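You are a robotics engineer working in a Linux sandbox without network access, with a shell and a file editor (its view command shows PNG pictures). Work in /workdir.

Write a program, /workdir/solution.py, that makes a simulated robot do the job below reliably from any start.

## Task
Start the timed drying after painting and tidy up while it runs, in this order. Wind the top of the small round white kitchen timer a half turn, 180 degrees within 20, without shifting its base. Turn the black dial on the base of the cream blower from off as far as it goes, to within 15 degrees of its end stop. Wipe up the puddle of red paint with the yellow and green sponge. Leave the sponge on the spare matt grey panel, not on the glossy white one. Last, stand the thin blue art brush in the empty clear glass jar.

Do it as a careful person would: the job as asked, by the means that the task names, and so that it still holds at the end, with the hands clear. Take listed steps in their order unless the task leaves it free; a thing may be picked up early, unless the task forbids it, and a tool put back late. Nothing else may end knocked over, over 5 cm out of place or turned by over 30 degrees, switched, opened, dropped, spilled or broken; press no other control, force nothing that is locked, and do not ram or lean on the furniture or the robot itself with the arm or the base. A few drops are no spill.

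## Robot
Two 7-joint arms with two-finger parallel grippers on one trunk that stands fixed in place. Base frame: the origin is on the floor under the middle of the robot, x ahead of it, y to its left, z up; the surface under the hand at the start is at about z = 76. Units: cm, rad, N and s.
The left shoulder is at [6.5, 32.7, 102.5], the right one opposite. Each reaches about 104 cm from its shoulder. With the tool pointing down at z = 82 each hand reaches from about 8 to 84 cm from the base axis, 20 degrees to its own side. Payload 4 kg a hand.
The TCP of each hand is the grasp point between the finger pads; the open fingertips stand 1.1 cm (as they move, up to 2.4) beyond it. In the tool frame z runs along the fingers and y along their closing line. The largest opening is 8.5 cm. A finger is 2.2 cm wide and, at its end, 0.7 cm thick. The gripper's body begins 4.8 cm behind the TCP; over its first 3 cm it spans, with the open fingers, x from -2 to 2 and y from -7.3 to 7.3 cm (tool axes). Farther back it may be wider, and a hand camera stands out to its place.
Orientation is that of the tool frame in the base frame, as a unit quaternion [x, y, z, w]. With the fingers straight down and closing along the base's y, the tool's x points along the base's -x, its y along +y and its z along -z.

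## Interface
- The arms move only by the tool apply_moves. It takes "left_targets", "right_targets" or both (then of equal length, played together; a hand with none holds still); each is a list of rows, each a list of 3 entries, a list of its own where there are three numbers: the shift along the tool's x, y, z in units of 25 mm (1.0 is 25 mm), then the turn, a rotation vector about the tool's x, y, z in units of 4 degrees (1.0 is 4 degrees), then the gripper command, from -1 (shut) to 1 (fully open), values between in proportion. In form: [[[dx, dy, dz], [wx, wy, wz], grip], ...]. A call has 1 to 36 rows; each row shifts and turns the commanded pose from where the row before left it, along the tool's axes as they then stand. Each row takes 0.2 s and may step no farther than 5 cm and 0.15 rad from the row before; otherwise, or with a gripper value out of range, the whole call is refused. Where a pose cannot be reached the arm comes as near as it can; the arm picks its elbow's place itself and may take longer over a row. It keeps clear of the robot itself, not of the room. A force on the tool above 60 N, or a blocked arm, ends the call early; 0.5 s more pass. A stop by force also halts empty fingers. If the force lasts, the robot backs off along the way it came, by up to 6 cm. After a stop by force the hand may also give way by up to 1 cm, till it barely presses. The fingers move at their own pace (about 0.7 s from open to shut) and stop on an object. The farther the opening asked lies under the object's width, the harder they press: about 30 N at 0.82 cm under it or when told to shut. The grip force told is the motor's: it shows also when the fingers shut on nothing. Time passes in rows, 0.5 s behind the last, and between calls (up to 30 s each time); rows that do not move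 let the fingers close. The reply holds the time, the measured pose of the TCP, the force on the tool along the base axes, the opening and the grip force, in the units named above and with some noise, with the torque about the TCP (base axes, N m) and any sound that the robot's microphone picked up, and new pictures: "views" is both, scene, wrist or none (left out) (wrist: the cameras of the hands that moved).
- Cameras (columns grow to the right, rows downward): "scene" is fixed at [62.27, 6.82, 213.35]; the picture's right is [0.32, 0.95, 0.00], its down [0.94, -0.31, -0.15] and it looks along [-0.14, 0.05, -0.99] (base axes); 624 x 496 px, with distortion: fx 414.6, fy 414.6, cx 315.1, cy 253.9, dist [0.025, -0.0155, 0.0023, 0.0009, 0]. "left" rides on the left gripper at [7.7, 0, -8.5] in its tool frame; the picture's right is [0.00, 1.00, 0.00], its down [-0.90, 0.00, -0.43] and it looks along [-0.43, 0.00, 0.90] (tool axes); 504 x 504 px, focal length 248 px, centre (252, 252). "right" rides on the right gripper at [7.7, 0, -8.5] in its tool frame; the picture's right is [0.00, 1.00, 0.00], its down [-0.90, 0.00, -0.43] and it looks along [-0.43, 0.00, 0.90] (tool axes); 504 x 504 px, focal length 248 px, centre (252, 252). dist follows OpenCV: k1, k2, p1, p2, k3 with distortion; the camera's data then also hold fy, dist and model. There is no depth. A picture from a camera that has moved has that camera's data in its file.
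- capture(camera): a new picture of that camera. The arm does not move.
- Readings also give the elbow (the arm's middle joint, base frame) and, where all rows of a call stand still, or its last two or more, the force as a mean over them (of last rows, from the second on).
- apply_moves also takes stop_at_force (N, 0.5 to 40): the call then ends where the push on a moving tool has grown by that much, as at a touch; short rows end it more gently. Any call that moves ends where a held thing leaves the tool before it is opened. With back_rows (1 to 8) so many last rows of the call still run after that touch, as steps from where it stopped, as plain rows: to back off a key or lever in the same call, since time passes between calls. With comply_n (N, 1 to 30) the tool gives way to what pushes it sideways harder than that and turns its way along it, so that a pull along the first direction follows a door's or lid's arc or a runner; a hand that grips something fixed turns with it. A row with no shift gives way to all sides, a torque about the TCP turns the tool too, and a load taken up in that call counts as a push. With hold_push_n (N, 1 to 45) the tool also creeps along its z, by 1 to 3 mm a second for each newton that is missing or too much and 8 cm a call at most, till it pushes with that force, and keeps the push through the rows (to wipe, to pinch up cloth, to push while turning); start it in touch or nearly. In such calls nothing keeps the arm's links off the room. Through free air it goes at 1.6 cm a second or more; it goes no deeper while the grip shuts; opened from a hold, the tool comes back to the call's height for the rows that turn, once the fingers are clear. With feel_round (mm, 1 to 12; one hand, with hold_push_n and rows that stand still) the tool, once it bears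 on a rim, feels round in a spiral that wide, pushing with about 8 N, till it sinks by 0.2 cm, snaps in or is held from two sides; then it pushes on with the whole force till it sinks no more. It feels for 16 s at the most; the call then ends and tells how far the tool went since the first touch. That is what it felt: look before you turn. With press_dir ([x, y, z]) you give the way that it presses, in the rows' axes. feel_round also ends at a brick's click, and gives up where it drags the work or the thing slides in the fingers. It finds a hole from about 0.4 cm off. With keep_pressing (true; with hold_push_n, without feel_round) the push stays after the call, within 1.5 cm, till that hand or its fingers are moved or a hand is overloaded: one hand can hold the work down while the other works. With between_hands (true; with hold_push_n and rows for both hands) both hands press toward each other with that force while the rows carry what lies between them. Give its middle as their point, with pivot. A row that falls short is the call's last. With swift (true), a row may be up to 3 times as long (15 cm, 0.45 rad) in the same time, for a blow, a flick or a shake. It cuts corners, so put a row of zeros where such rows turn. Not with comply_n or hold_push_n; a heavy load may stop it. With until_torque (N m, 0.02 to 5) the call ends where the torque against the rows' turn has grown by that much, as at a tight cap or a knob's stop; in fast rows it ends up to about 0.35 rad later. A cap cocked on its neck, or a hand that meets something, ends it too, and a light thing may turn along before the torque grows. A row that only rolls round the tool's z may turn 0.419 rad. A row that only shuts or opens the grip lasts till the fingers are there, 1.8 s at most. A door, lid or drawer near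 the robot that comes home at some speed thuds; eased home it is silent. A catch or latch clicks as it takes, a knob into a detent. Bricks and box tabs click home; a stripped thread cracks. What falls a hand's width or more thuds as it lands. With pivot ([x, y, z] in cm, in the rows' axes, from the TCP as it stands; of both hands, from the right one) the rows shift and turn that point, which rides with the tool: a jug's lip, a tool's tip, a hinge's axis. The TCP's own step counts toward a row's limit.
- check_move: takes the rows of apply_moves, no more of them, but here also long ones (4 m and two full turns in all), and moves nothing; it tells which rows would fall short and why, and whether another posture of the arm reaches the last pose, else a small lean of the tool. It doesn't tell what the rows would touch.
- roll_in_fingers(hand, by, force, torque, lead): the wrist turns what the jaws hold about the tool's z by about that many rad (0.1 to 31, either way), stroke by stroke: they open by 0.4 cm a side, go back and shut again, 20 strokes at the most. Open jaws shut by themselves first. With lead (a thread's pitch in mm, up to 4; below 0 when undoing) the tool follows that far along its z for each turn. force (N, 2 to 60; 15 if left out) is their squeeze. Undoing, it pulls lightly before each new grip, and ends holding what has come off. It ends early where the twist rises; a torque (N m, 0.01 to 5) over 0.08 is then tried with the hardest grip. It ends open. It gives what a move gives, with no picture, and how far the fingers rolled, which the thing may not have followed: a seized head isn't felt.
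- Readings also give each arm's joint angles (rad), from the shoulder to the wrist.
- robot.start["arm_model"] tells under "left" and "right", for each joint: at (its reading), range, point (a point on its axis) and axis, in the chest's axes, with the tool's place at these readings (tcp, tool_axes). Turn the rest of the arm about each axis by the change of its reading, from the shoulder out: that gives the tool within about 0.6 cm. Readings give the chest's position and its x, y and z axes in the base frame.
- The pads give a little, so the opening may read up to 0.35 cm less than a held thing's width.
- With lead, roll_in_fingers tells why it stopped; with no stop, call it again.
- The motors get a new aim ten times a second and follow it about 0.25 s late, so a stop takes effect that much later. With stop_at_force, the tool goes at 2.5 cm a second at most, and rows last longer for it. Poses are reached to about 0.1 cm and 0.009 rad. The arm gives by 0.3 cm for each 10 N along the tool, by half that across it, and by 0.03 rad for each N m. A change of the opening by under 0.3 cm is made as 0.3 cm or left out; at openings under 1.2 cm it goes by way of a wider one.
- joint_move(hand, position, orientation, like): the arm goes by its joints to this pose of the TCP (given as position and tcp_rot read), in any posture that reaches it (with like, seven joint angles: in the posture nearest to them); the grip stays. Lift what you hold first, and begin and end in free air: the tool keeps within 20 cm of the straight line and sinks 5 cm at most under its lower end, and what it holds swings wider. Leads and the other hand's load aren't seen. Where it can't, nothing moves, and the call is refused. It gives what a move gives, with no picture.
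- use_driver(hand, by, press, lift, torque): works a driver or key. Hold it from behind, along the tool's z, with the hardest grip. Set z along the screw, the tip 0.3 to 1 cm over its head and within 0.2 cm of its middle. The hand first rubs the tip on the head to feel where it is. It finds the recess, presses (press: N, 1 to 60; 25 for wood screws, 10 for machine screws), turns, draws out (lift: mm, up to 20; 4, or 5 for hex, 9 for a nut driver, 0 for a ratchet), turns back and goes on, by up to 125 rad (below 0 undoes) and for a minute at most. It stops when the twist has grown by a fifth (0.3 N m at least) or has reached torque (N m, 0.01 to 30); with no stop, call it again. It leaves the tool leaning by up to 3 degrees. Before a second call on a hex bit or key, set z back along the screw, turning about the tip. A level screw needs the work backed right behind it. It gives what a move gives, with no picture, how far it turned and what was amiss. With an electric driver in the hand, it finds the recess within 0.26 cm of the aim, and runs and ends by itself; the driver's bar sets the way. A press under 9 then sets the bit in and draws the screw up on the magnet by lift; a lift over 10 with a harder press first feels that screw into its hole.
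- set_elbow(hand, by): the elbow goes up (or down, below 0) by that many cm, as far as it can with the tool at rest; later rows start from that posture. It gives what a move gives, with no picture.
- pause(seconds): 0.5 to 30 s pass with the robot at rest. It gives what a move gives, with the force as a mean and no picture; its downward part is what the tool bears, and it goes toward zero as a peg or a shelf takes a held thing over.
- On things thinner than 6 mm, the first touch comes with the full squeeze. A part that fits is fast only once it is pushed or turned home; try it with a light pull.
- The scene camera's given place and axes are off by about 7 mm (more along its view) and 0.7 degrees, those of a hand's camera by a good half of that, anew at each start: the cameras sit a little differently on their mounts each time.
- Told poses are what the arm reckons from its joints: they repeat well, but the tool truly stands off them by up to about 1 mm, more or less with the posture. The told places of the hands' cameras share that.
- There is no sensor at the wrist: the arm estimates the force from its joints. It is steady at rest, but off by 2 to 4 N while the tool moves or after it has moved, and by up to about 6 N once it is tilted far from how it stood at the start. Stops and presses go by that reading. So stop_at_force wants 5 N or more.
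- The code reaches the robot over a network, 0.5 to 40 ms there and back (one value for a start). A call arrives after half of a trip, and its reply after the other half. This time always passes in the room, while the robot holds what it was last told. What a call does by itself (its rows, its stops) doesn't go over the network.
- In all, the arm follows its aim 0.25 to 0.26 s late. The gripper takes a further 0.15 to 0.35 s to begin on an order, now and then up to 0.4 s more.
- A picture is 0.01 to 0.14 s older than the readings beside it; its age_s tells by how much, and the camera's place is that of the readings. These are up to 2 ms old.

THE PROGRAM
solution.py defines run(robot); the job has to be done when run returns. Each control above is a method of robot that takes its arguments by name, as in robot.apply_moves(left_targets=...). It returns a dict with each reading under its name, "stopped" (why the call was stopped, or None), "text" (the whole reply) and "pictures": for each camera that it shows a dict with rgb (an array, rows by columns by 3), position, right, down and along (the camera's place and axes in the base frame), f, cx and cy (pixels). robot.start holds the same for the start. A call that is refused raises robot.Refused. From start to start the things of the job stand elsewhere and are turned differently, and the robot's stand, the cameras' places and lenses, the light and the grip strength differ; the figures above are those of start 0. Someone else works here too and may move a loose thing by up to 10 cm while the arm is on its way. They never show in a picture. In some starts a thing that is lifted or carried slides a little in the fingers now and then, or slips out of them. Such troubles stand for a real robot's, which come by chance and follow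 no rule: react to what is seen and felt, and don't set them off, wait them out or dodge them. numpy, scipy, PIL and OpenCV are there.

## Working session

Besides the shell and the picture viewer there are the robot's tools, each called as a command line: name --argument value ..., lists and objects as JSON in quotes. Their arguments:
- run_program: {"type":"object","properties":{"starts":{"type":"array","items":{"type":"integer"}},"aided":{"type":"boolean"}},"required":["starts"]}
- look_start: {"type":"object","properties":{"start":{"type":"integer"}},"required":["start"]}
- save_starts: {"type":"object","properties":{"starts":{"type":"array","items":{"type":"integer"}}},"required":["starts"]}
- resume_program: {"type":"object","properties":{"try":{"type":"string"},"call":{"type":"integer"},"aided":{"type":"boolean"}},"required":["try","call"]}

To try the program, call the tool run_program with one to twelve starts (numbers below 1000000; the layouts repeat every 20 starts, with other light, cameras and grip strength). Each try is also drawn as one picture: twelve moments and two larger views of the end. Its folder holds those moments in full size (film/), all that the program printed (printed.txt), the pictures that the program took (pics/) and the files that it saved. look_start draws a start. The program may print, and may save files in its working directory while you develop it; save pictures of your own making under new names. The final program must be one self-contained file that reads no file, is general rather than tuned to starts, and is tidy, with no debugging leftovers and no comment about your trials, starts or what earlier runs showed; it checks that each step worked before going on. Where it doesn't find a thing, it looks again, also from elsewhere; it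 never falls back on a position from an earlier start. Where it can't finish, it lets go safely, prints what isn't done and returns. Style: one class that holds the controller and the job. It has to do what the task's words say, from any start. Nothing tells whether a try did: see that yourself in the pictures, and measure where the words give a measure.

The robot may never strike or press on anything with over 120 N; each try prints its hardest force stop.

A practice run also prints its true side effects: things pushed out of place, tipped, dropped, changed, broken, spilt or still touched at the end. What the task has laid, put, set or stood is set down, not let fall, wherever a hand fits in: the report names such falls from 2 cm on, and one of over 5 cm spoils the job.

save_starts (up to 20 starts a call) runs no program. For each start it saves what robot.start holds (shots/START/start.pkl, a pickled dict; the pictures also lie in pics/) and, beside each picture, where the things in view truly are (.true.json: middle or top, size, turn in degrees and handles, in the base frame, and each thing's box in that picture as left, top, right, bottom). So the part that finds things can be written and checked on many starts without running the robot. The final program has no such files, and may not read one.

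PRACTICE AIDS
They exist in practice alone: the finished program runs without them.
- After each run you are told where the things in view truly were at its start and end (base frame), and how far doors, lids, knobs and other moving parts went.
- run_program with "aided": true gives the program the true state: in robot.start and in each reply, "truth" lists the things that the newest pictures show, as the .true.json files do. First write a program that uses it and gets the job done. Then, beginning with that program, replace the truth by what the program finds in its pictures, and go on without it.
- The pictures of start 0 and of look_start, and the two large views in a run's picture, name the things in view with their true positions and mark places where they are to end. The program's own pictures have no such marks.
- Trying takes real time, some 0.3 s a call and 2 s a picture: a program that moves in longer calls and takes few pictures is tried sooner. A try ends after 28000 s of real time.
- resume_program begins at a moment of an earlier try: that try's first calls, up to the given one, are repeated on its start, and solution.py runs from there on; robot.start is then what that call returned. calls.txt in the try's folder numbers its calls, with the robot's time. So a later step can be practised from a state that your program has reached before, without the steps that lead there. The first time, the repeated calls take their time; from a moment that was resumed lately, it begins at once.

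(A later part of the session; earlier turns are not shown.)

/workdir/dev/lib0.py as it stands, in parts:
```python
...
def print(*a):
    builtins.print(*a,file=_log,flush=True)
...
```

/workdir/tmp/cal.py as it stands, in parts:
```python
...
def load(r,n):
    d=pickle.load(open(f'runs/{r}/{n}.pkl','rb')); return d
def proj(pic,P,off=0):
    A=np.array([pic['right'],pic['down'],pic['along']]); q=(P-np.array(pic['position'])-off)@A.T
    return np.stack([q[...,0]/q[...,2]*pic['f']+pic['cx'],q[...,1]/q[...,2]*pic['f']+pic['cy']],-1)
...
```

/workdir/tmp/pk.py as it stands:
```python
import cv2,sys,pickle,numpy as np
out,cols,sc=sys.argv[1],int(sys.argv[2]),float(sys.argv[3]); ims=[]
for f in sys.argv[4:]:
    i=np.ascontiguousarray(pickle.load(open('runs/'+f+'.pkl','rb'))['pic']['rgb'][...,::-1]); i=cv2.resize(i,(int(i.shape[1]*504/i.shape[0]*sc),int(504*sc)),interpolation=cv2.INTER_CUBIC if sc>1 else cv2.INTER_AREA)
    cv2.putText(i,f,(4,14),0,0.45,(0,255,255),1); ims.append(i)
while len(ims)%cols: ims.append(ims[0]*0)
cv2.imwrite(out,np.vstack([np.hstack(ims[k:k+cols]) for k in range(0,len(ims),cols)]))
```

```bash
cd /workdir && echo $PYTHONPATH; python tmp/col.py
```

```text
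006_start1 [138. 159. 161.]  0.13 -0.05 1.32 |  0.14 -0.04 1.36 |  0.13  0.00 0.36 |  0.16 -0.08 1.16 | -0.40 -0.41 0.47 | -0.48 -0.46 0.45 |  0.15 -0.07 1.02 |  0.15 -0.07 1.06 |  0.18 -0.05 1.21
006_start2 [159. 182. 191.]  0.13 -0.05 1.00 |  0.14 -0.05 1.15 |  0.13 -0.02 0.34 |  0.17 -0.09 1.11 | -0.39 -0.40 0.47 | -0.45 -0.44 0.45 |  0.15 -0.07 1.05 |  0.15 -0.08 1.06 |  0.18 -0.07 1.24
006_start3 [136. 162. 176.]  0.13 -0.05 0.98 |  0.14 -0.05 1.16 |  0.11 -0.00 0.33 |  0.15 -0.08 1.12 | -0.27 -0.31 0.45 | -0.43 -0.42 0.45 |  0.15 -0.07 0.99 |  0.16 -0.07 0.99 |  0.18 -0.07 1.26
006_start4 [126. 147. 152.]  0.12 -0.04 1.01 |  0.15 -0.04 1.19 |  0.10 -0.05 0.33 |  0.17 -0.09 1.04 | -0.45 -0.43 0.46 | -0.46 -0.43 0.43 |  0.15 -0.06 1.03 |  0.15 -0.07 1.03 |  0.18 -0.08 1.16
006_start5 [128. 153. 162.]  0.13 -0.05 0.95 |  0.15 -0.04 1.16 |  0.11 -0.01 0.32 |  0.16 -0.09 1.03 | -0.41 -0.40 0.48 | -0.49 -0.47 0.44 |  0.15 -0.06 1.01 |  0.15 -0.07 0.96 |  0.19 -0.07 1.28
006_start7 [168. 191. 195.]  0.13 -0.03 1.30 |  0.13 -0.04 1.28 |  0.11 -0.04 0.65 |  0.16 -0.07 1.11 | -0.25 -0.48 1.27 | -0.35 -0.52 0.97 |  0.25 -0.14 2.69 |  0.25 -0.13 1.77 |  0.16 -0.05 1.25
0 ['[175. 202. 213.] -0.14  0.06 1.01 0.49', '[176. 204. 214.] -0.15  0.05 1.02 0.40']
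1 ['[157. 181. 184.] -0.14  0.02 0.90 0.56', '[159. 180. 181.] -0.12  0.00 0.90 0.46']
2 ['[163. 186. 195.] -0.14  0.05 0.93 0.52', '[159. 187. 198.] -0.16  0.06 0.93 0.50']
3 ['[137. 164. 179.] -0.18  0.09 0.82 0.61', '[169. 188. 196.] -0.11  0.04 0.94 0.17']
4 ['[125. 147. 153.] -0.16  0.04 0.73 0.58', '[181. 208. 217.] -0.14  0.04 1.04 0.47']
5 ['[156. 186. 197.] -0.18  0.06 0.93 0.60', '[159. 184. 188.] -0.14  0.02 0.92 0.45']
6 ['[185. 207. 204.] -0.11 -0.01 1.03 0.44', '[185. 199. 191.] -0.07 -0.04 0.99 0.34']
7 ['[168. 191. 195.] -0.13  0.02 0.96 0.51', '[ 96. 109. 124.] -0.12  0.13 0.54 0.00']
8 ['[138. 164. 170.] -0.17  0.04 0.82 0.58', '[162. 188. 195.] -0.15  0.04 0.94 0.40']
9 ['[155. 177. 183.] -0.14  0.03 0.89 0.53', '[120. 138. 142.] -0.13  0.03 0.69 0.11']
10 ['[160. 179. 177.] -0.11 -0.01 0.89 0.45', '[161. 176. 173.] -0.09 -0.01 0.88 0.30']
11 ['[134. 150. 152.] -0.11  0.01 0.75 0.54', '[147. 165. 164.] -0.12 -0.01 0.83 0.39']
12 ['[174. 195. 203.] -0.11  0.04 0.97 0.55', '[201. 227. 235.] -0.12  0.03 1.14 0.42']
13 ['[155. 179. 192.] -0.14  0.07 0.89 0.48', '[162. 192. 208.] -0.17  0.08 0.96 0.50']
14 ['[183. 208. 206.] -0.13 -0.00 1.04 0.53', '[194. 220. 221.] -0.13  0.00 1.10 0.35']
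15 ['[174. 202. 212.] -0.15  0.05 1.01 0.49', '[172. 194. 198.] -0.12  0.02 0.97 0.34']
16 ['[171. 192. 189.] -0.12 -0.02 0.96 0.50', '[201. 216. 207.] -0.08 -0.04 1.08 0.13']
17 ['[155. 172. 174.] -0.11  0.01 0.86 0.57', '[171. 195. 200.] -0.13  0.02 0.97 0.40']
18 ['[146. 172. 184.] -0.16  0.07 0.86 0.57', '[143. 165. 177.] -0.15  0.07 0.83 0.12']
19 ['[161. 190. 201.] -0.16  0.06 0.95 0.62', '[205. 231. 233.] -0.12  0.01 1.16 0.40']
```

```bash
cd /workdir; python tmp/pk.py tmp/m0.png 4 0.9 006_start7/{homeR,panel,far,timer} 006_start3/{homeR,far,timer,knob}
```

```text
(no output)
```

View /workdir/tmp/m0.png

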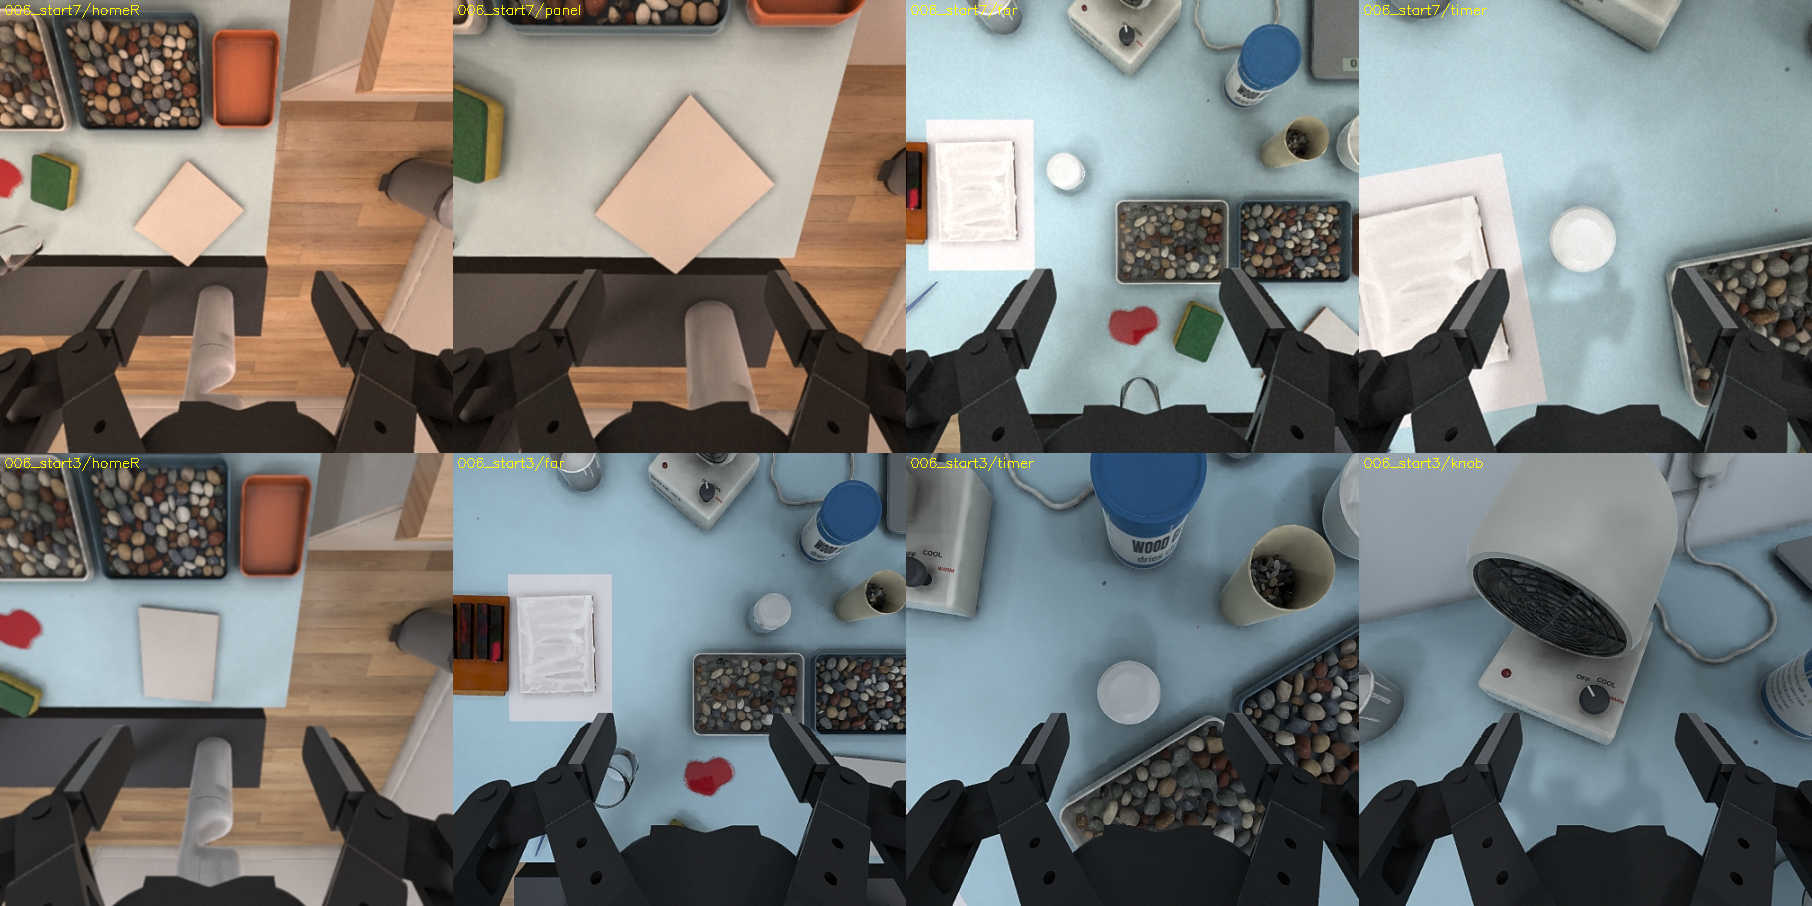

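```bash
mkdir -p /workdir/src && cd /workdir && cat > src/a_head.py <<'E'
"""Wind the timer, turn the blower up, wipe the paint, put the sponge away, stand the brush in the jar.

Lengths are in cm and angles in degrees.  A tool pose is (position, heading, tilt): the hand
camera lies on the heading's side of the tool, and the fingers lean that way by the tilt.
"""
import cv2
import numpy as np
from scipy.spatial.transform import Rotation

HANDS = ("left", "right")
UP = np.array([0.0, 0.0, 1.0])
TABLE = 76.0
FULL_OPENING = 8.5

TIMER_RADIUS, TIMER_HEIGHT = 3.1, 6.2
DIAL_RADIUS, DIAL_HEIGHT = 1.38, 6.0
SPONGE_SIZE, SPONGE_HEIGHT = (9.0, 6.0), 3.2
PANEL_SIZE, PANEL_HEIGHT = (18.0, 14.0), 0.8
JAR_RADIUS, JAR_HEIGHT = 3.75, 9.5
BRUSH_LENGTH, HANDLE_LENGTH, FERRULE_END = 22.5, 16.5, 19.5


class Job:
E
cat > src/c_see.py <<'E'
    # ------------------------------------------------------------------ pictures

    def make_view(self, hand, picture):
        """A picture with its camera's place, its colours divided by the table's."""
        view = {"hand": hand, "position": np.array(picture["position"], float),
                "axes": np.array([picture["right"], picture["down"], picture["along"]], float),
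                "focus": picture["f"], "centre": np.array([picture["cx"], picture["cy"]]) - 0.5,
                "rgb": cv2.GaussianBlur(picture["rgb"].astype(np.float32) + 3, (0, 0), 0.6)}
        view["rgb"] /= self.table_colour(view)
        return view

    def table_colour(self, view):
        """The commonest bright colour on the table's plane, kept near that camera's last one."""
        patch, _ = self.rectify(view, [58, 0, TABLE], (36, 60), 0.5)
        colours = cv2.blur(patch, (3, 3))[cv2.erode(patch[..., 1], np.ones((3, 3))) > 60]
        if len(colours) < 50:
            return np.percentile(view["rgb"], 70, axis=(0, 1)).astype(np.float32)
        tints = np.log(colours[:, [0, 2]] / colours[:, [1]])
        tint = self.table_tint.get(view["hand"])
        if tint is None:
            counts, edges, _ = np.histogram2d(*tints.T, bins=50, range=[[-0.5, 0.5]] * 2)
            peak = np.unravel_index(cv2.blur(counts, (3, 3)).argmax(), counts.shape)
            tint = edges[list(peak)] + 0.01
        alike = np.linalg.norm(tints - tint, axis=1) < 0.06
        if alike.sum() < 50:
            return np.median(colours[:, 1]) * np.exp([tint[0], 0, tint[1]]).astype(np.float32)
        self.table_tint.setdefault(view["hand"], np.median(tints[alike], axis=0))
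        return np.median(colours[alike], axis=0)

    def project(self, view, points):
        local = (points - view["position"]) @ view["axes"].T - self.mount_error[view["hand"]]
        pixels = local[..., :2] / np.maximum(local[..., 2:], 1e-3) * view["focus"] + view["centre"]
        return np.clip(pixels, -1e4, 1e4).astype(np.float32)

    def rectify(self, view, middle, half, cell, axes=((1, 0, 0), (0, 1, 0))):
        """The view resampled on a plane (level unless axes are given), and each cell's place."""
        a, b = (np.arange(-round(h / cell), round(h / cell) + 1) * cell for h in np.broadcast_to(half, 2))
        points = np.array(middle) + a[:, None, None] * axes[0] + b[None, :, None] * axes[1]
        return cv2.remap(view["rgb"], self.project(view, points), None, cv2.INTER_LINEAR), points

    def calibrate(self, hand, views):
        """Find how the camera sits on its mount from the outline of the open fingertips."""
        light = np.log(np.max([view["rgb"][..., 1] for view in views], axis=0).clip(0.05, 0.9))
        gap = self.opening(hand) / 2
        corners = np.array([[-1.1, gap, -1.6], [-1.1, gap, 1.1], [1.1, gap, 1.1],
                            [1.1, gap + 0.7, 1.1], [1.1, gap + 0.7, 0.5]])
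        ends = np.array([[a, b] for a, b in zip(corners, corners[1:])])
        ends = np.concatenate([ends, (ends * [1, -1, 1])[:, ::-1]])
        position, axes = self.pose(hand)
        local = (ends @ axes.T + position - views[-1]["position"]) @ views[-1]["axes"].T
        along = np.diff(local[..., :2] / local[..., 2:], axis=1)
        outward = np.repeat(along[..., ::-1] * [-1, 1] / np.linalg.norm(along, axis=2, keepdims=True), 8, 1)
        points = local[:, :1] + np.linspace(0.15, 0.85, 8)[:, None] * np.diff(local, axis=1)
        error = np.zeros(3)
        for step, count, blur in ((0.12, 10, 2.0), (0.04, 5, 1.0), (0.01, 5, 0.8)):
            errors = error + step * np.mgrid[(slice(-count, count + 1),) * 3].reshape(3, -1).T
            moved = points.reshape(-1, 3) - errors[:, None]
            pixels = moved[..., :2] / moved[..., 2:] * views[-1]["focus"] + views[-1]["centre"]
            soft = cv2.GaussianBlur(np.exp(light), (0, 0), blur)
            outer, inner = (cv2.remap(soft, np.float32(pixels + reach * outward.reshape(-1, 2)), None,
                                      cv2.INTER_LINEAR) for reach in (blur, -blur))
            error = errors[(outer - inner).mean(axis=1).argmax()]
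        self.mount_error[hand] = error

    @staticmethod
    def ramp(values, zero, one):
        return np.clip((values - zero) / (one - zero), 0, 1)

    def colours(self, patch):
        """How much each cell looks like each material, from 0 to 1."""
        red, green, blue = np.moveaxis(patch + 0.02, -1, 0)
        warm, cool, ramp = np.log(red / green), np.log(blue / green), self.ramp
        pale = ramp(warm - cool, 0.05, 0.15) * ramp(warm - cool, 0.42, 0.32) * ramp(green, 0.5, 0.65)
        return {"light": green,
                "table": ramp(np.hypot(warm, cool), 0.12, 0.06) * ramp(green, 0.45, 0.6),
                "pale": pale,
                "grey": pale * ramp(green, 1.3, 1.15) * ramp(green, 0.6, 0.75),
                "dark": ramp(green, 0.75, 0.5),
                "green": ramp(warm, 0.0, -0.2) * ramp(cool, -0.12, -0.3),
                "red": ramp(warm, 0.3, 0.6) * ramp(cool, -0.12, -0.04) * ramp(red, 0.35, 0.5),
                "blue": ramp(cool, 0.08, 0.3) * ramp(warm, -0.45, -0.3) * ramp(cool + warm, 0.02, 0.15),
                "brown": ramp(warm - cool, 0.25, 0.7)}

    def match(self, view, middle, half, evidence, outline, turns=(0,)):
        """Fit a shape to the evidence on a level plane, coarsely and then finely.

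        The outline is a radius or a rectangle's size.  Returns its place, heading and score.
        """
        size = np.max(outline) * (2 if np.isscalar(outline) else 1)
        for cell in (size / 24, size / 70):
            reach = 0.8 * size + 1
            patch, points = self.rectify(view, middle, np.add(half, reach), cell)
            field, found = evidence(self.colours(patch), cell).astype(np.float32), []
            count = int(reach / cell)
            a, b = np.mgrid[-count:count + 1, -count:count + 1] * cell
            for turn in turns:
                if np.isscalar(outline):
                    beyond = np.hypot(a, b) - outline
                else:
                    x, y, _ = self.direction(turn)
                    beyond = np.maximum(abs(a * x + b * y) - outline[0] / 2, abs(b * x - a * y) - outline[1] / 2)
                inside = self.ramp(beyond, cell, -cell)
                around = self.ramp(beyond, 0.2 * size + cell, 0.2 * size - cell) - inside
                scores = cv2.filter2D(field, -1, (inside / inside.sum() - around / around.sum()) / 2)
                scores = scores[count:-count, count:-count]
                found.append((scores.max(), turn, scores))
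            score, heading, scores = max(found, key=lambda entry: entry[0])
            places = points[count:-count, count:-count]
            middle = places[np.unravel_index(scores.argmax(), scores.shape)]
            half = 2.5 * cell
            turns = heading + np.arange(-7.5, 8, 1.5) if len(turns) > 1 else turns
        weights = np.maximum(scores - score + 0.02, 0)
        return {"place": np.tensordot(weights, places, 2) / weights.sum(), "heading": heading, "score": score}

    def see_timer(self, view, near, half):
        found = self.match(view, [*near[:2], TABLE + TIMER_HEIGHT - 0.8], half,
                           lambda seen, cell: 2 * seen["pale"] - 1, TIMER_RADIUS - 0.1)
        return found if found["score"] > 0.6 else None

    def see_dial(self, view, near, half):
        found = self.match(view, [*near[:2], TABLE + DIAL_HEIGHT - 0.7], half,
                           lambda seen, cell: seen["dark"] - seen["pale"] * (1 - seen["dark"]), DIAL_RADIUS + 0.05)
        if found["score"] < 0.6:
            return None
        headings = np.arange(0, 360, 2)
        spokes = np.linspace(0.45, 1.1, 8)[:, None] * np.array([self.direction(h) for h in headings])[:, None]
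        pixels = self.project(view, found["place"] + 0.7 * UP + spokes)
        light = cv2.remap(view["rgb"], pixels, None, cv2.INTER_LINEAR).mean(axis=(1, 2))
        found["heading"] = headings[sum(np.roll(light, k) for k in range(-3, 4)).argmax()]
        return found

    def see_sponge(self, view, near, half):
        found = self.match(view, [*near[:2], TABLE + SPONGE_HEIGHT - 0.3], half,
                           lambda seen, cell: 2 * seen["green"] - 1, SPONGE_SIZE, range(0, 180, 12))
        return found if found["score"] > 0.65 else None

    def see_panel(self, view, near, half, least=0.62):
        found = self.match(view, [*near[:2], TABLE + PANEL_HEIGHT], half,
                           lambda seen, cell: seen["grey"] - seen["table"], PANEL_SIZE, range(0, 180, 12))
        return found if found["score"] > least else None

    def see_jar(self, view, near, half):
        """The glass shows by its rim: a thin dark ring with lighter ground on both sides."""
        cell, count = 0.15, 34
        patch, points = self.rectify(view, [*near[:2], TABLE + JAR_HEIGHT], np.add(half, count * cell), cell)
        light = np.log(patch[..., 1] + 0.05)
        lines = self.ramp(cv2.morphologyEx(light, cv2.MORPH_BLACKHAT, np.ones((9, 9))), 0.08, 0.35)
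        off = abs(np.hypot(*np.mgrid[-count:count + 1, -count:count + 1]) * cell - JAR_RADIUS + 0.15)
        ring, beside = self.ramp(off, 0.25, 0.05), (off > 0.55) & (off < 1.3)
        scores = cv2.filter2D(lines, -1, ring / ring.sum() - 1.5 * beside / beside.sum())[count:-count, count:-count]
        best = np.unravel_index(scores.argmax(), scores.shape)
        if scores[best] < 0.3:
            return None
        return {"place": points[count:-count, count:-count][best], "score": scores[best]}

    def see_brush(self, view, near, half, axes=None):
        """The brush on the table, or in the plane of the given axes: its foot, and the way to its tip."""
        cell = 0.12
        if axes is None:
            near, axes = [*near[:2], TABLE + 0.5], np.eye(3)[:2]
        patch, points = self.rectify(view, near, half, cell, axes)
        blue = self.colours(cv2.blur(patch, (2, 2), anchor=(0, 0)))["blue"]
        count, labels, stats, _ = cv2.connectedComponentsWithStats(np.uint8(blue > 0.4))
        found = []
        for label in np.flatnonzero(stats[1:, cv2.CC_STAT_AREA] * cell ** 2 > 1.5) + 1:
            cells = points[labels == label]
            middle = cells.mean(axis=0)
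            variances, ways = np.linalg.eigh(np.cov(cells.T))
            if variances[2] > 1.5 ** 2 and variances[1] < 0.45 ** 2:
                found += [self.fit_brush(view, middle, way, np.cross(way, np.cross(*axes)))
                          for way in (ways[:, 2], -ways[:, 2])]
        best = max(found, key=lambda brush: brush["score"], default=None)
        return best if best and best["score"] > 0.6 else None

    def fit_brush(self, view, middle, way, across):
        """Slide the brush's colours along a line: blue handle, bare ferrule, brown bristles."""
        cell = 0.1
        patch, points = self.rectify(view, middle, (24, 0.3), cell, (way, across))
        seen = self.colours(patch)
        blue, brown = seen["blue"].max(axis=1), seen["brown"].max(axis=1)
        at = np.arange(-2, BRUSH_LENGTH + 1, cell)
        handle, bristles = (at > 0) & (at < HANDLE_LENGTH), (at > FERRULE_END) & (at < BRUSH_LENGTH)
        ferrule = (at > HANDLE_LENGTH) & (at < FERRULE_END)
        scores = (np.correlate(blue, (handle * 1.0 - ~handle) / handle.sum())
                  + np.correlate(brown, (bristles * 0.5 - ferrule * 0.25) / bristles.sum()))
        foot = points[scores.argmax(), 3] - at[0] * way
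        return {"place": foot + way * BRUSH_LENGTH / 2, "foot": foot, "way": way, "score": scores.max(),
                "heading": np.degrees(np.arctan2(way[1], way[0]))}

    def see_puddle(self, view, near, half, least=12.0):
        """The largest patch of wet red paint on the table, as its outline; a glare may lie in it."""
        cell = 0.2
        patch, points = self.rectify(view, [*near[:2], TABLE], half, cell)
        seen = self.colours(patch)
        red = cv2.morphologyEx(np.uint8(seen["red"] > 0.4), cv2.MORPH_CLOSE, np.ones((5, 5)))
        found = []
        for contour in cv2.findContours(red, cv2.RETR_EXTERNAL, cv2.CHAIN_APPROX_SIMPLE)[0]:
            hull = cv2.convexHull(contour)
            area = cv2.contourArea(hull) * cell ** 2
            if area > least:
                inside = cv2.fillConvexPoly(np.zeros_like(red), hull, 1)
                around = cv2.dilate(inside, np.ones((17, 17))) > cv2.dilate(inside, np.ones((7, 7)))
                if seen["table"][around].mean() > 0.55:
                    outline = points[hull[:, 0, 1], hull[:, 0, 0]]
                    found.append({"place": points[inside > 0].mean(axis=0), "outline": outline, "score": area})
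        return max(found, key=lambda puddle: puddle["score"], default=None)

E
cat > tmp/offl.py <<'E'
import sys,pickle,glob,time
src=open('/workdir/src/a_head.py').read()+open('/workdir/src/c_see.py').read()+'''
    @staticmethod
    def direction(h): return np.array([np.cos(np.radians(h)),np.sin(np.radians(h)),0])
    def opening(s,h): return 8.52
    def pose(s,h): return s.P
'''
exec(src)
np.set_printoptions(precision=2,suppress=True,linewidth=190)
MA=np.array([[0,1,0],[-.9024,0,-.4308],[-.4308,0,.9024]])
def mk():
    j=Job(); j.table_tint={}; j.mount_error={h:np.zeros(3) for h in HANDS}; return j
def wrap(a,m=360): return (a+m/2)%m-m/2
if __name__=='__main__':
  for r in sorted(glob.glob('runs/006*')):
    j=mk(); V={}; T={}
    for n in 'far mid homeR homeL timer knob sponge panel jar brush0 brushlow'.split():
        d=pickle.load(open(f'{r}/{n}.pkl','rb')); V[n]=j.make_view(d['cam'],d['pic']); T[n]={t['name']:t for t in d['truth']}
    t0=time.time()
    for h,ns in(('left',['homeL','far']),('right',['homeR','mid','sponge'])):
        v=V[ns[-1]]; R=v['axes'].T@MA; j.P=(v['position']-R@[7.68,0,-8.45],R); j.calibrate(h,[V[n] for n in ns])
    print(r,{h:MA.T@e for h,e in j.mount_error.items()},j.table_tint,'%.1f'%(time.time()-t0))
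    for kind,name,views in(('timer','dial',['far','timer']),('dial','blower dial',['far','knob']),('sponge','sponge',['homeR','sponge']),('panel','bare panel',['homeR','panel']),('jar','rinsing jar',['homeL','jar']),('brush','art brush',['homeL','brush0','brushlow']),('puddle',None,['homeL','homeR','far','mid'])):
        o=[]
        for n in views:
            t0=time.time(); f=getattr(j,'see_'+kind)(V[n],[58,0],(44,80)); t=T[n].get(name)
            if f is None: o.append(n+' NONE'); continue
            if t is None: o.append('%s %s %.2f'%(n,f['place'][:2],f['score'])); continue
            o.append('%s %s %.2f h%.0f(%s) %.1fs'%(n,f['place'][:2]-(t.get('centre') or t['top'])[:2],f['score'],f.get('heading',0),t.get('yaw',''),time.time()-t0))
        print('  ',kind,' | '.join(o))
E
python tmp/offl.py
```

```text
runs/006_start1 {'left': array([ 1.64,  0.98, -0.44]), 'right': array([ 1.23,  0.57, -0.97])} {'left': array([-0.14,  0.02], dtype=float32), 'right': array([-0.12,  0.01], dtype=float32)} 0.1
   timer far [ 1.33 -0.8 ] 0.87 h0() 0.1s | timer [ 1.04 -1.11] 0.93 h0() 0.1s
   dial far NONE | knob [ 1.02 -1.09] 0.75 h8() 0.2s
   sponge homeR [1.39 1.4 ] 0.90 h30() 0.2s | sponge [1.05 0.17] 0.79 h30() 0.2s
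   panel homeR [1.55 0.83] 0.69 h134(-136.0) 0.1s | panel [1.63 0.71] 0.67 h134(-136.0) 0.1s
   jar homeL [ 1.6 -0.9] 0.45 h0(165.0) 0.1s | jar [ 1.6 -0.9] 0.47 h0(165.0) 0.1s
   brush homeL [ 1.61 -0.72] 0.74 h-92(-91.0) 0.2s | brush0 [-0.94 -1.3 ] 1.29 h-92(-91.0) 0.2s | brushlow [-1.02 -1.29] 1.27 h-92(-91.0) 0.2s
   puddle homeL [40.36  9.9 ] 46.50 | homeR NONE | far [40.24  9.4 ] 55.92 | mid [40.34 11.01] 59.10
runs/006_start2 {'left': array([ 0.15, -1.23,  1.15]), 'right': array([1.  , 1.2 , 1.02])} {'left': array([-0.13,  0.04], dtype=float32), 'right': array([-0.16,  0.06], dtype=float32)} 0.1
   timer far [-0.22  1.88] 0.89 h0() 0.1s | timer [1.22 0.62] 0.93 h0() 0.1s
   dial far NONE | knob [1.11 0.99] 0.79 h10() 0.2s
   sponge homeR [ 1.96 -1.99] 0.95 h105() 0.2s | sponge [ 1.62 -1.29] 0.95 h105() 0.2s
   panel homeR [ 2.16 -1.33] 0.82 h111(-160.0) 0.1s | panel [ 1.81 -1.29] 0.85 h111(-158.0) 0.1s
   jar homeL NONE | jar NONE
   brush homeL [-0.21  0.18] 1.12 h-33(-33.0) 0.2s | brush0 [0.8  0.82] 1.18 h-33(-33.0) 0.1s | brushlow [0.94 0.77] 1.13 h-33(-33.0) 0.2s
   puddle homeL [39.13  7.05] 49.56 | homeR [40.77  2.57] 50.28 | far [39.88  6.35] 52.70 | mid [40.83  3.36] 51.58
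runs/006_start3 {'left': array([ 1.37,  0.19, -0.18]), 'right': array([0.97, 1.35, 1.05])} {'left': array([-0.18,  0.08], dtype=float32), 'right': array([-0.11,  0.04], dtype=float32)} 0.1
   timer far [ 1.38 -1.01] 0.81 h0() 0.1s | timer [ 0.65 -1.51] 0.89 h0() 0.1s
   dial far NONE | knob [ 0.99 -1.32] 0.72 h8() 0.2s
   sponge homeR [ 0.9  -2.53] 0.66 h154() 0.2s | sponge [ 1.33 -0.86] 0.93 h54() 0.2s
   panel homeR [ 2.12 -1.07] 0.85 h-4(82.0) 0.1s | panel [ 1.87 -0.92] 0.85 h-6(84.0) 0.1s
   jar homeL [ 1.6  -0.75] 0.53 h0(-12.0) 0.1s | jar [ 1.75 -0.9 ] 0.49 h0(-12.0) 0.1s
   brush homeL [ 1.53 -1.05] 1.04 h-22(-22.0) 0.2s | brush0 [ 1.05 -1.53] 1.36 h-22(-22.0) 0.2s | brushlow NONE
   puddle homeL [40.65  4.16] 54.76 | homeR [40.57  3.4 ] 46.74 | far [40.26  4.01] 56.78 | mid [40.78  4.06] 52.18
runs/006_start4 {'left': array([-0.01, -1.26,  1.55]), 'right': array([ 1.69,  0.71, -0.17])} {'left': array([-0.15,  0.03], dtype=float32), 'right': array([-0.14,  0.04], dtype=float32)} 0.1
   timer far [0.53 2.29] 0.86 h0() 0.1s | timer [1.43 0.59] 0.94 h0() 0.1s
   dial far NONE | knob [1.34 0.96] 0.78 h10() 0.2s
   sponge homeR [ 1.27 -1.19] 0.94 h4() 0.2s | sponge [ 1.45 -1.02] 0.94 h4() 0.2s
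   panel homeR [ 1.47 -1.  ] 0.88 h84(171.0) 0.1s | panel [ 1.43 -1.01] 0.89 h82(171.0) 0.1s
   jar homeL [1.   2.95] 0.30 h0(90.0) 0.1s | jar NONE
   brush homeL [0.73 1.24] 0.99 h165(165.0) 0.2s | brush0 [-0.83 -1.42] 1.35 h165(165.0) 0.2s | brushlow [-0.84 -1.34] 1.16 h165(165.0) 0.2s
   puddle homeL [40.13  1.89] 39.60 | homeR [40.12 -1.21] 54.74 | far [40.47  1.64] 52.18 | mid [40.52 -1.14] 53.54
runs/006_start5 {'left': array([ 0.14, -1.17,  1.35]), 'right': array([-1.07, -1.26, -0.51])} {'left': array([-0.17,  0.05], dtype=float32), 'right': array([-0.14,  0.02], dtype=float32)} 0.1
   timer far [-0.36  1.98] 0.85 h0() 0.1s | timer [1.18 0.93] 0.96 h0() 0.1s
   dial far NONE | knob [1.07 1.15] 0.80 h12() 0.2s
   sponge homeR [-1.32  1.53] 0.95 h123() 0.2s | sponge [-1.32  1.61] 0.95 h123() 0.2s
   panel homeR [-1.21  2.32] 0.75 h84(-8.0) 0.1s | panel [-1.24  2.02] 0.76 h84(-6.0) 0.1s
   jar homeL [0.65 2.05] 0.34 h0(34.0) 0.1s | jar NONE
   brush homeL [0.09 0.82] 0.92 h77(77.0) 0.2s | brush0 [-1.25  0.56] 1.27 h77(77.0) 0.1s | brushlow [-1.21  0.69] 1.17 h77(77.0) 0.1s
   puddle homeL [39.43  7.16] 44.96 | homeR [37.61  6.58] 54.24 | far [39.67  6.6 ] 53.58 | mid [37.81  6.66] 52.26
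runs/006_start7 {'left': array([1.03, 0.57, 0.35]), 'right': array([-1.53,  1.25,  0.33])} {'left': array([-0.13,  0.02], dtype=float32), 'right': array([ 0.02, -0.07], dtype=float32)} 0.1
   timer far [ 1.28 -0.54] 0.86 h0() 0.1s | timer [ 0.93 -0.95] 0.91 h0() 0.1s
   dial far NONE | knob [ 0.79 -1.01] 0.73 h10() 0.3s
   sponge homeR [-1.28 -1.76] 0.93 h158() 0.2s | sponge [-1.52 -1.68] 0.93 h158() 0.2s
   panel homeR [-0.89 -1.64] 0.79 h138(-134.0) 0.1s | panel [-1.13 -1.66] 0.80 h138(-132.0) 0.1s
   jar homeL NONE | jar [ 1.3 -0.9] 0.49 h0(67.0) 0.1s
   brush homeL [ 1.17 -0.59] 1.01 h133(133.0) 0.2s | brush0 [-0.45  1.42] 1.35 h133(133.0) 0.2s | brushlow [-0.29  1.35] 1.41 h133(133.0) 0.2s
   puddle homeL [40.52  9.68] 48.92 | homeR [37.5   6.02] 23.40 | far [40.08  9.3 ] 56.84 | mid [37.73  8.24] 53.72
```

```bash
cd /workdir && sed -i 's/along\[\.\.\., ::-1\] \* \[-1, 1\]/along[..., ::-1] * [1, -1]/' src/c_see.py && python tmp/offl.py | sed 's/dtype=float32//g; s/ 0\.[0-9]s//g; s/array//g'
```

```text
runs/006_start1 {'left': ([ 0.49,  0.1 , -0.56]), 'right': ([-0.27,  0.49,  0.89])} {'left': ([-0.14,  0.02], ), 'right': ([-0.12,  0.01], )} 0.1
   timer far [0.12 0.01] 0.89 h0() | timer [ 0.19 -0.02] 0.95 h0()
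   dial far NONE | knob [0.21 0.02] 0.79 h10()
   sponge homeR [0.45 0.11] 0.94 h30() | sponge [0.23 0.2 ] 0.95 h30()
   panel homeR [0.58 0.58] 0.76 h134(-136.0) | panel [0.47 0.41] 0.77 h134(-136.0)
   jar homeL [0.55 0.  ] 0.48 h0(165.0) | jar [0.4 0. ] 0.51 h0(165.0)
   brush homeL [0.41 0.21] 0.74 h-92(-91.0) | brush0 [-0.05 -0.23] 1.29 h-92(-91.0) | brushlow [-0.13 -0.18] 1.28 h-92(-91.0)
   puddle homeL [39.19 10.72] 46.38 | homeR NONE | far [39.32 10.32] 54.84 | mid [39.43 10.23] 53.42
runs/006_start2 {'left': ([ 0.12,  0.19, -0.2 ]), 'right': ([-0.23,  0.1 ,  0.32])} {'left': ([-0.13,  0.04], ), 'right': ([-0.16,  0.06], )} 0.1
   timer far [-0.47 -0.1 ] 0.84 h0() | timer [-0.11 -0.15] 0.94 h0()
   dial far NONE | knob [-0.07 -0.12] 0.81 h10()
   sponge homeR [ 0.46 -0.44] 0.94 h105() | sponge [ 0.16 -0.19] 0.93 h105()
   panel homeR [ 0.72 -0.18] 0.80 h111(-160.0) | panel [ 0.48 -0.21] 0.82 h111(-158.0)
   jar homeL [-0.25 -0.05] 0.55 h0(107.0) | jar [ 0.05 -0.2 ] 0.55 h0(107.0)
   brush homeL [-0.3  -0.54] 1.16 h-33(-33.0) | brush0 [-0.21 -0.23] 1.25 h-33(-33.0) | brushlow [-0.12 -0.21] 1.33 h-33(-33.0)
   puddle homeL [38.76  4.69] 52.98 | homeR [39.37  4.3 ] 52.24 | far [38.71  4.8 ] 55.74 | mid [39.37  4.68] 53.42
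runs/006_start3 {'left': ([-0.04, -0.79, -0.14]), 'right': ([-0.16,  0.4 ,  0.83])} {'left': ([-0.18,  0.08], ), 'right': ([-0.11,  0.04], )} 0.1
   timer far [-0.07  0.24] 0.84 h0() | timer [ 0.11 -0.05] 0.95 h0()
   dial far NONE | knob [0.16 0.01] 0.79 h12()
   sponge homeR [-0.37 -1.33] 0.67 h154() | sponge [0.12 0.1 ] 0.92 h54()
   panel homeR [ 0.94 -0.06] 0.84 h-4(82.0) | panel [0.73 0.02] 0.84 h-6(84.0)
   jar homeL [0.25 0.3 ] 0.53 h0(-12.0) | jar [0.4 0. ] 0.47 h0(-12.0)
   brush homeL [ 0.08 -0.04] 1.04 h-22(-22.0) | brush0 [ 0.05 -0.07] 1.36 h-22(-22.0) | brushlow NONE
   puddle homeL [39.23  5.16] 54.56 | homeR [39.37  4.57] 47.24 | far [39.27  5.08] 55.34 | mid [39.56  5.11] 52.90
runs/006_start4 {'left': ([0.05, 0.23, 0.39]), 'right': ([ 0.35, -0.25, -0.36])} {'left': ([-0.15,  0.03], ), 'right': ([-0.14,  0.04], )} 0.1
   timer far [0.38 0.18] 0.82 h0() | timer [ 0.15 -0.26] 0.93 h0()
   dial far NONE | knob [ 0.25 -0.2 ] 0.75 h10()
   sponge homeR [-0.11 -0.15] 0.94 h4() | sponge [ 0.04 -0.07] 0.93 h4()
   panel homeR [ 0.1  -0.04] 0.87 h84(171.0) | panel [ 0.04 -0.04] 0.88 h84(171.0)
   jar homeL [0.7  0.55] 0.48 h0(90.0) | jar [ 0.55 -0.2 ] 0.50 h0(90.0)
   brush homeL [ 0.08 -0.01] 1.01 h165(165.0) | brush0 [-0.4  0. ] 1.40 h165(165.0) | brushlow [-0.29  0.03] 1.30 h165(165.0)
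   puddle homeL [40.26 -0.9 ] 36.02 | homeR [38.74 -0.1 ] 55.78 | far [39.56 -0.09] 54.76 | mid [39.1  -0.14] 53.92
runs/006_start5 {'left': ([0.15, 0.15, 0.47]), 'right': ([ 0.57,  0.27, -0.73])} {'left': ([-0.17,  0.05], ), 'right': ([-0.14,  0.02], )} 0.1
   timer far [-0.4   0.31] 0.80 h0() | timer [0.16 0.05] 0.94 h0()
   dial far NONE | knob [0.2  0.05] 0.80 h12()
   sponge homeR [0.28 0.13] 0.95 h123() | sponge [0.26 0.07] 0.95 h123()
   panel homeR [0.37 0.81] 0.74 h84(-8.0) | panel [0.32 0.55] 0.75 h84(-6.0)
   jar homeL [0.05 0.25] 0.50 h0(34.0) | jar [ 0.35 -0.05] 0.53 h0(34.0)
   brush homeL [0.   0.18] 0.94 h77(77.0) | brush0 [0.01 0.14] 1.32 h77(77.0) | brushlow [0.01 0.21] 1.32 h77(77.0)
   puddle homeL [38.91  5.13] 52.60 | homeR [39.22  5.22] 54.64 | far [38.96  5.18] 55.76 | mid [39.4   5.24] 52.26
runs/006_start7 {'left': ([-0.24, -0.29,  0.56]), 'right': ([ 0.2 , -0.29,  0.4 ])} {'left': ([-0.13,  0.02], ), 'right': ([ 0.02, -0.07], )} 0.1
   timer far [0.03 0.08] 0.88 h0() | timer [0.08 0.06] 0.95 h0()
   dial far NONE | knob [0.08 0.06] 0.79 h12()
   sponge homeR [ 0.47 -0.27] 0.93 h158() | sponge [ 0.24 -0.14] 0.94 h158()
   panel homeR [ 0.86 -0.11] 0.79 h138(-134.0) | panel [ 0.6  -0.09] 0.81 h136(-132.0)
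   jar homeL NONE | jar [0.1 0. ] 0.49 h0(67.0)
   brush homeL [-0.09  0.2 ] 1.00 h133(133.0) | brush0 [-0.23 -0.07] 1.32 h133(133.0) | brushlow [-0.11 -0.11] 1.39 h133(133.0)
   puddle homeL [39.29 10.67] 48.38 | homeR [39.25  7.5 ] 23.16 | far [39.34 10.16] 54.98 | mid [39.51  9.77] 53.62
```

```bash
cd /workdir && cat > tmp/t1.py <<'E'
from offl import *
ims=[]
for r in sorted(glob.glob('runs/006*')):
    j=mk(); d=pickle.load(open(f'{r}/far.pkl','rb')); v=j.make_view('left',d['pic']); T={t['name']:t for t in d['truth']}
    ev=lambda seen, cell: seen["dark"] - seen["pale"] * (1 - seen["dark"])
    K=np.array(T['blower dial']['centre'])
    print(j.match(v,K,2,ev,1.43), j.match(v,[50,0,81.3],(30,60),ev,1.43))
    p,_=j.rectify(v,K,8,0.06); s=j.colours(p)
    ims.append(np.vstack([np.clip(p[...,::-1]*170,0,255),np.dstack([s['dark'],s['pale'],s['table']])*255]))
cv2.imwrite('tmp/v.png',np.hstack(ims))
E
python tmp/t1.py
```

```text
{'place': array([90.96, 11.05, 81.3 ]), 'heading': 0, 'score': np.float32(0.55715036)} {'place': array([72.29, 46.4 , 81.3 ]), 'heading': 0, 'score': np.float32(0.35263246)}
{'place': array([90.87,  5.87, 81.3 ]), 'heading': 0, 'score': np.float32(0.5762817)} {'place': array([50.63, 25.72, 81.3 ]), 'heading': 0, 'score': np.float32(0.38579613)}
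{'place': array([91.43,  5.33, 81.3 ]), 'heading': 0, 'score': np.float32(0.53578424)} {'place': array([72.43, 41.22, 81.3 ]), 'heading': 0, 'score': np.float32(0.36047718)}
{'place': array([91.94,  1.47, 81.3 ]), 'heading': 0, 'score': np.float32(0.4981329)} {'place': array([61.99,  2.18, 81.3 ]), 'heading': 0, 'score': np.float32(0.39520383)}
{'place': array([90.89,  6.16, 81.3 ]), 'heading': 0, 'score': np.float32(0.5198769)} {'place': array([49.89, 26.61, 81.3 ]), 'heading': 0, 'score': np.float32(0.3864173)}
{'place': array([92.1 , 10.89, 81.3 ]), 'heading': 0, 'score': np.float32(0.5595803)} {'place': array([50.32, -2.39, 81.3 ]), 'heading': 0, 'score': np.float32(0.40409598)}[ WARN:0@1.300] global loadsave.cpp:1063 imwrite_ Unsupported depth image for selected encoder is fallbacked to CV_8U.
```

View /workdir/tmp/v.png

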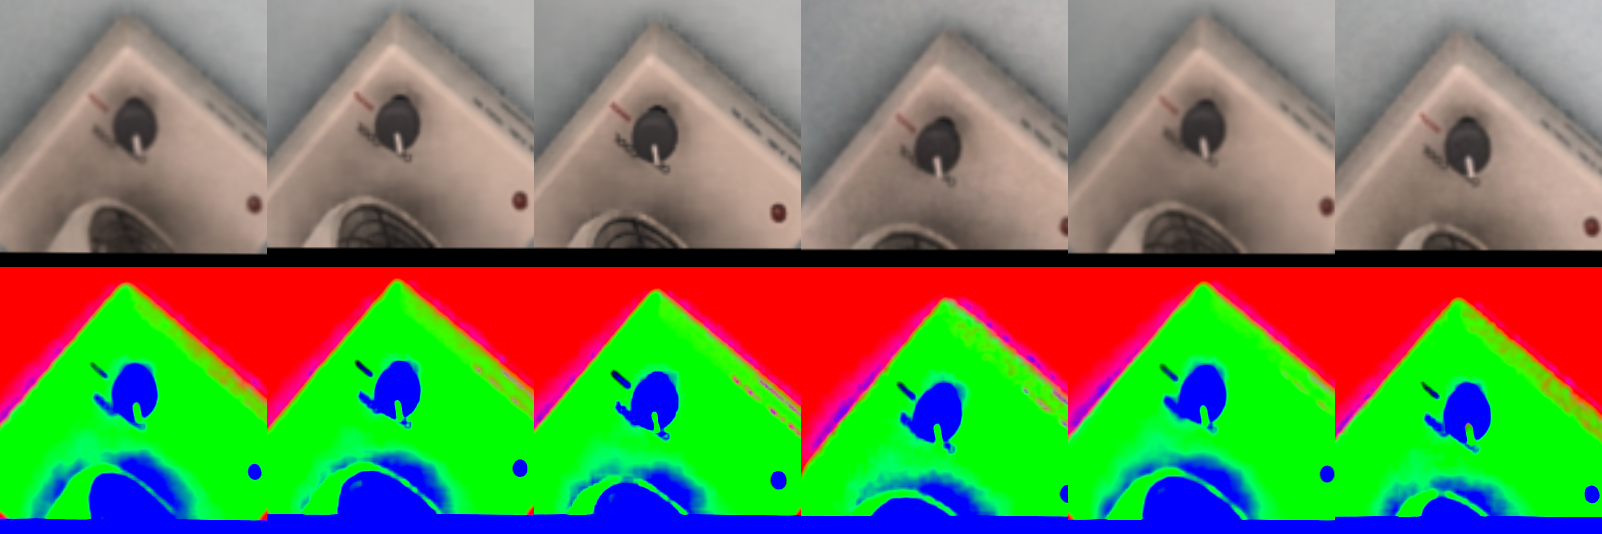

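```bash
cd /workdir && python - <<'E'
s=open('src/c_see.py').read()
s=s.replace('''        light = np.log(np.max([view["rgb"][..., 1] for view in views], axis=0).clip(0.05, 0.9))
''','''        light = np.max([view["rgb"][..., 1] for view in views], axis=0).clip(0, 0.9)
''').replace("cv2.GaussianBlur(np.exp(light), (0, 0), blur)","cv2.GaussianBlur(light, (0, 0), blur)")
s=s.replace("((0.12, 10, 2.0), (0.04, 5, 1.0), (0.01, 5, 0.8))","((0.13, 12, 2.0), (0.04, 5, 1.0), (0.01, 5, 0.8))")
s=s.replace('''        corners = np.array([[-1.1, gap, -1.6], [-1.1, gap, 1.1], [1.1, gap, 1.1],
                            [1.1, gap + 0.7, 1.1], [1.1, gap + 0.7, 0.5]])''','''        corners = np.array([[-1.1, gap, -1.6], [-1.1, gap, 1.0], [1.05, gap, 1.0],
                            [1.05, gap + 0.7, 1.0], [1.05, gap + 0.7, 0.5]])''')
s=s.replace("reach = 0.8 * size + 1","border = max(0.2 * size, 1.3)\n            reach = 0.62 * size + border")
s=s.replace("self.ramp(beyond, 0.2 * size + cell, 0.2 * size - cell)","self.ramp(beyond, border + cell, border - cell)")
s=s.replace('ramp(green, 0.5, 0.65)\n','ramp(green, 0.42, 0.55)\n').replace('"dark": ramp(green, 0.75, 0.5)','"dark": ramp(green, 0.65, 0.45)')
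s=s.replace('''        found = self.match(view, [*near[:2], TABLE + DIAL_HEIGHT - 0.7], half,
                           lambda seen, cell: seen["dark"] - seen["pale"] * (1 - seen["dark"]), DIAL_RADIUS + 0.05)
        if found["score"] < 0.6:''','''        def evidence(seen):
            dark = cv2.morphologyEx(seen["dark"], cv2.MORPH_CLOSE, np.ones((7, 7)))
            return dark - seen["pale"] * (1 - dark)

        found = self.match(view, [*near[:2], TABLE + DIAL_HEIGHT - 0.7], half, evidence, DIAL_RADIUS + 0.05)
        if found["score"] < 0.58:''')
s=s.replace("lambda seen, cell:","lambda seen:").replace("evidence(self.colours(patch), cell)","evidence(self.colours(patch))")
open('src/c_see.py','w').write(s)
E
python tmp/offl.py | sed 's/dtype=float32//g; s/ 0\.[0-9]s//g; s/array//g' | grep -E "timer|dial|runs|brush" | cut -c1-150; python - <<'E'
import pickle,numpy as np
st=pickle.load(open('/workdir/shots/0/start.pkl','rb'))
for h in('left','right'): print(st['arm_model'][h]['range'],st['arm_model'][h]['point'][:2])
E
```

```text
runs/006_start1 {'left': ([ 0.44,  0.09, -0.67]), 'right': ([-0.33,  0.49,  0.8 ])} {'left': ([-0.14,  0.02], ), 'right': ([-0.12,  0.01], )} 0.1
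   timer far [0.05 0.04] 0.89 h0() | timer [0.1  0.01] 0.95 h0()
   dial far [ 0.26 -0.  ] 0.80 h12() | knob [0.14 0.04] 0.85 h12()
   brush homeL [0.32 0.2 ] 0.74 h-92(-91.0) | brush0 [-0.03 -0.11] 1.30 h-92(-91.0) | brushlow [-0.12 -0.07] 1.29 h-92(-91.0)
runs/006_start2 {'left': ([ 0.11,  0.19, -0.32]), 'right': ([-0.3 ,  0.12,  0.25])} {'left': ([-0.13,  0.04], ), 'right': ([-0.16,  0.06], )} 0.1
   timer far [-0.5  -0.16] 0.85 h0() | timer [-0.16 -0.11] 0.94 h0()
   dial far [-0.32 -0.4 ] 0.80 h12() | knob [-0.11 -0.11] 0.85 h12()
   brush homeL [-0.38 -0.43] 1.16 h-33(-33.0) | brush0 [-0.25 -0.2 ] 1.26 h-33(-33.0) | brushlow [-0.15 -0.19] 1.34 h-33(-33.0)
runs/006_start3 {'left': ([-0.08, -0.75, -0.41]), 'right': ([-0.11,  0.39,  0.86])} {'left': ([-0.18,  0.08], ), 'right': ([-0.11,  0.04], )} 0.1
   timer far [-0.15  0.1 ] 0.84 h0() | timer [-0.05  0.  ] 0.94 h0()
   dial far [ 0.14 -0.05] 0.80 h12() | knob [-0.   -0.01] 0.85 h14()
   brush homeL [ 0.02 -0.12] 1.05 h-22(-22.0) | brush0 [-0.01 -0.1 ] 1.38 h-22(-22.0) | brushlow NONE
runs/006_start4 {'left': ([-0.1 ,  0.16,  0.42]), 'right': ([ 0.31, -0.24, -0.47])} {'left': ([-0.15,  0.03], ), 'right': ([-0.14,  0.04], )} 0.1
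   timer far [0.23 0.3 ] 0.84 h0() | timer [ 0.12 -0.14] 0.94 h0()
   dial far [0.5  0.15] 0.78 h14() | knob [ 0.21 -0.14] 0.85 h12()
   brush homeL [-0.05  0.06] 1.01 h165(165.0) | brush0 [-0.26 -0.11] 1.40 h165(165.0) | brushlow [-0.16 -0.08] 1.30 h165(165.0)
runs/006_start5 {'left': ([0.1 , 0.16, 0.38]), 'right': ([ 0.52,  0.26, -0.81])} {'left': ([-0.17,  0.05], ), 'right': ([-0.14,  0.02], )} 0.1
   timer far [-0.47  0.27] 0.82 h0() | timer [0.07 0.08] 0.94 h0()
   dial far [-0.3  -0.05] 0.79 h14() | knob [0.13 0.06] 0.85 h14()
   brush homeL [-0.07  0.22] 0.94 h77(77.0) | brush0 [-0.    0.04] 1.32 h77(77.0) | brushlow [0.   0.12] 1.32 h77(77.0)
runs/006_start7 {'left': ([-0.05, -0.24,  0.45]), 'right': ([ 0.16, -0.29,  0.29])} {'left': ([-0.13,  0.02], ), 'right': ([ 0.02, -0.07], )} 0.1
   timer far [0.2  0.09] 0.88 h0() | timer [ 0.19 -0.01] 0.95 h0()
   dial far [0.59 0.15] 0.80 h14() | knob [ 0.2  -0.03] 0.85 h14()
   brush homeL [0.06 0.23] 1.01 h133(133.0) | brush0 [-0.32  0.09] 1.34 h133(133.0) | brushlow [-0.2   0.07] 1.40 h133(133.0)
[[-3.05433, 3.05433], [-2.19911, 2.19911], [-3.05433, 3.05433], [0.03491, 2.53073], [-3.05433, 3.05433], [-2.04204, 2.04204], [-3.05433, 3.05433]] [[6.0, 33.0, -12.84], [6.47, 32.75, 0.0]]
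[[-3.05433, 3.05433], [-2.19911, 2.19911], [-3.05433, 3.05433], [0.03491, 2.53073], [-3.05433, 3.05433], [-2.04204, 2.04204], [-3.05433, 3.05433]] [[6.0, -33.0, -12.84], [6.33, -33.42, 0.0]]
```

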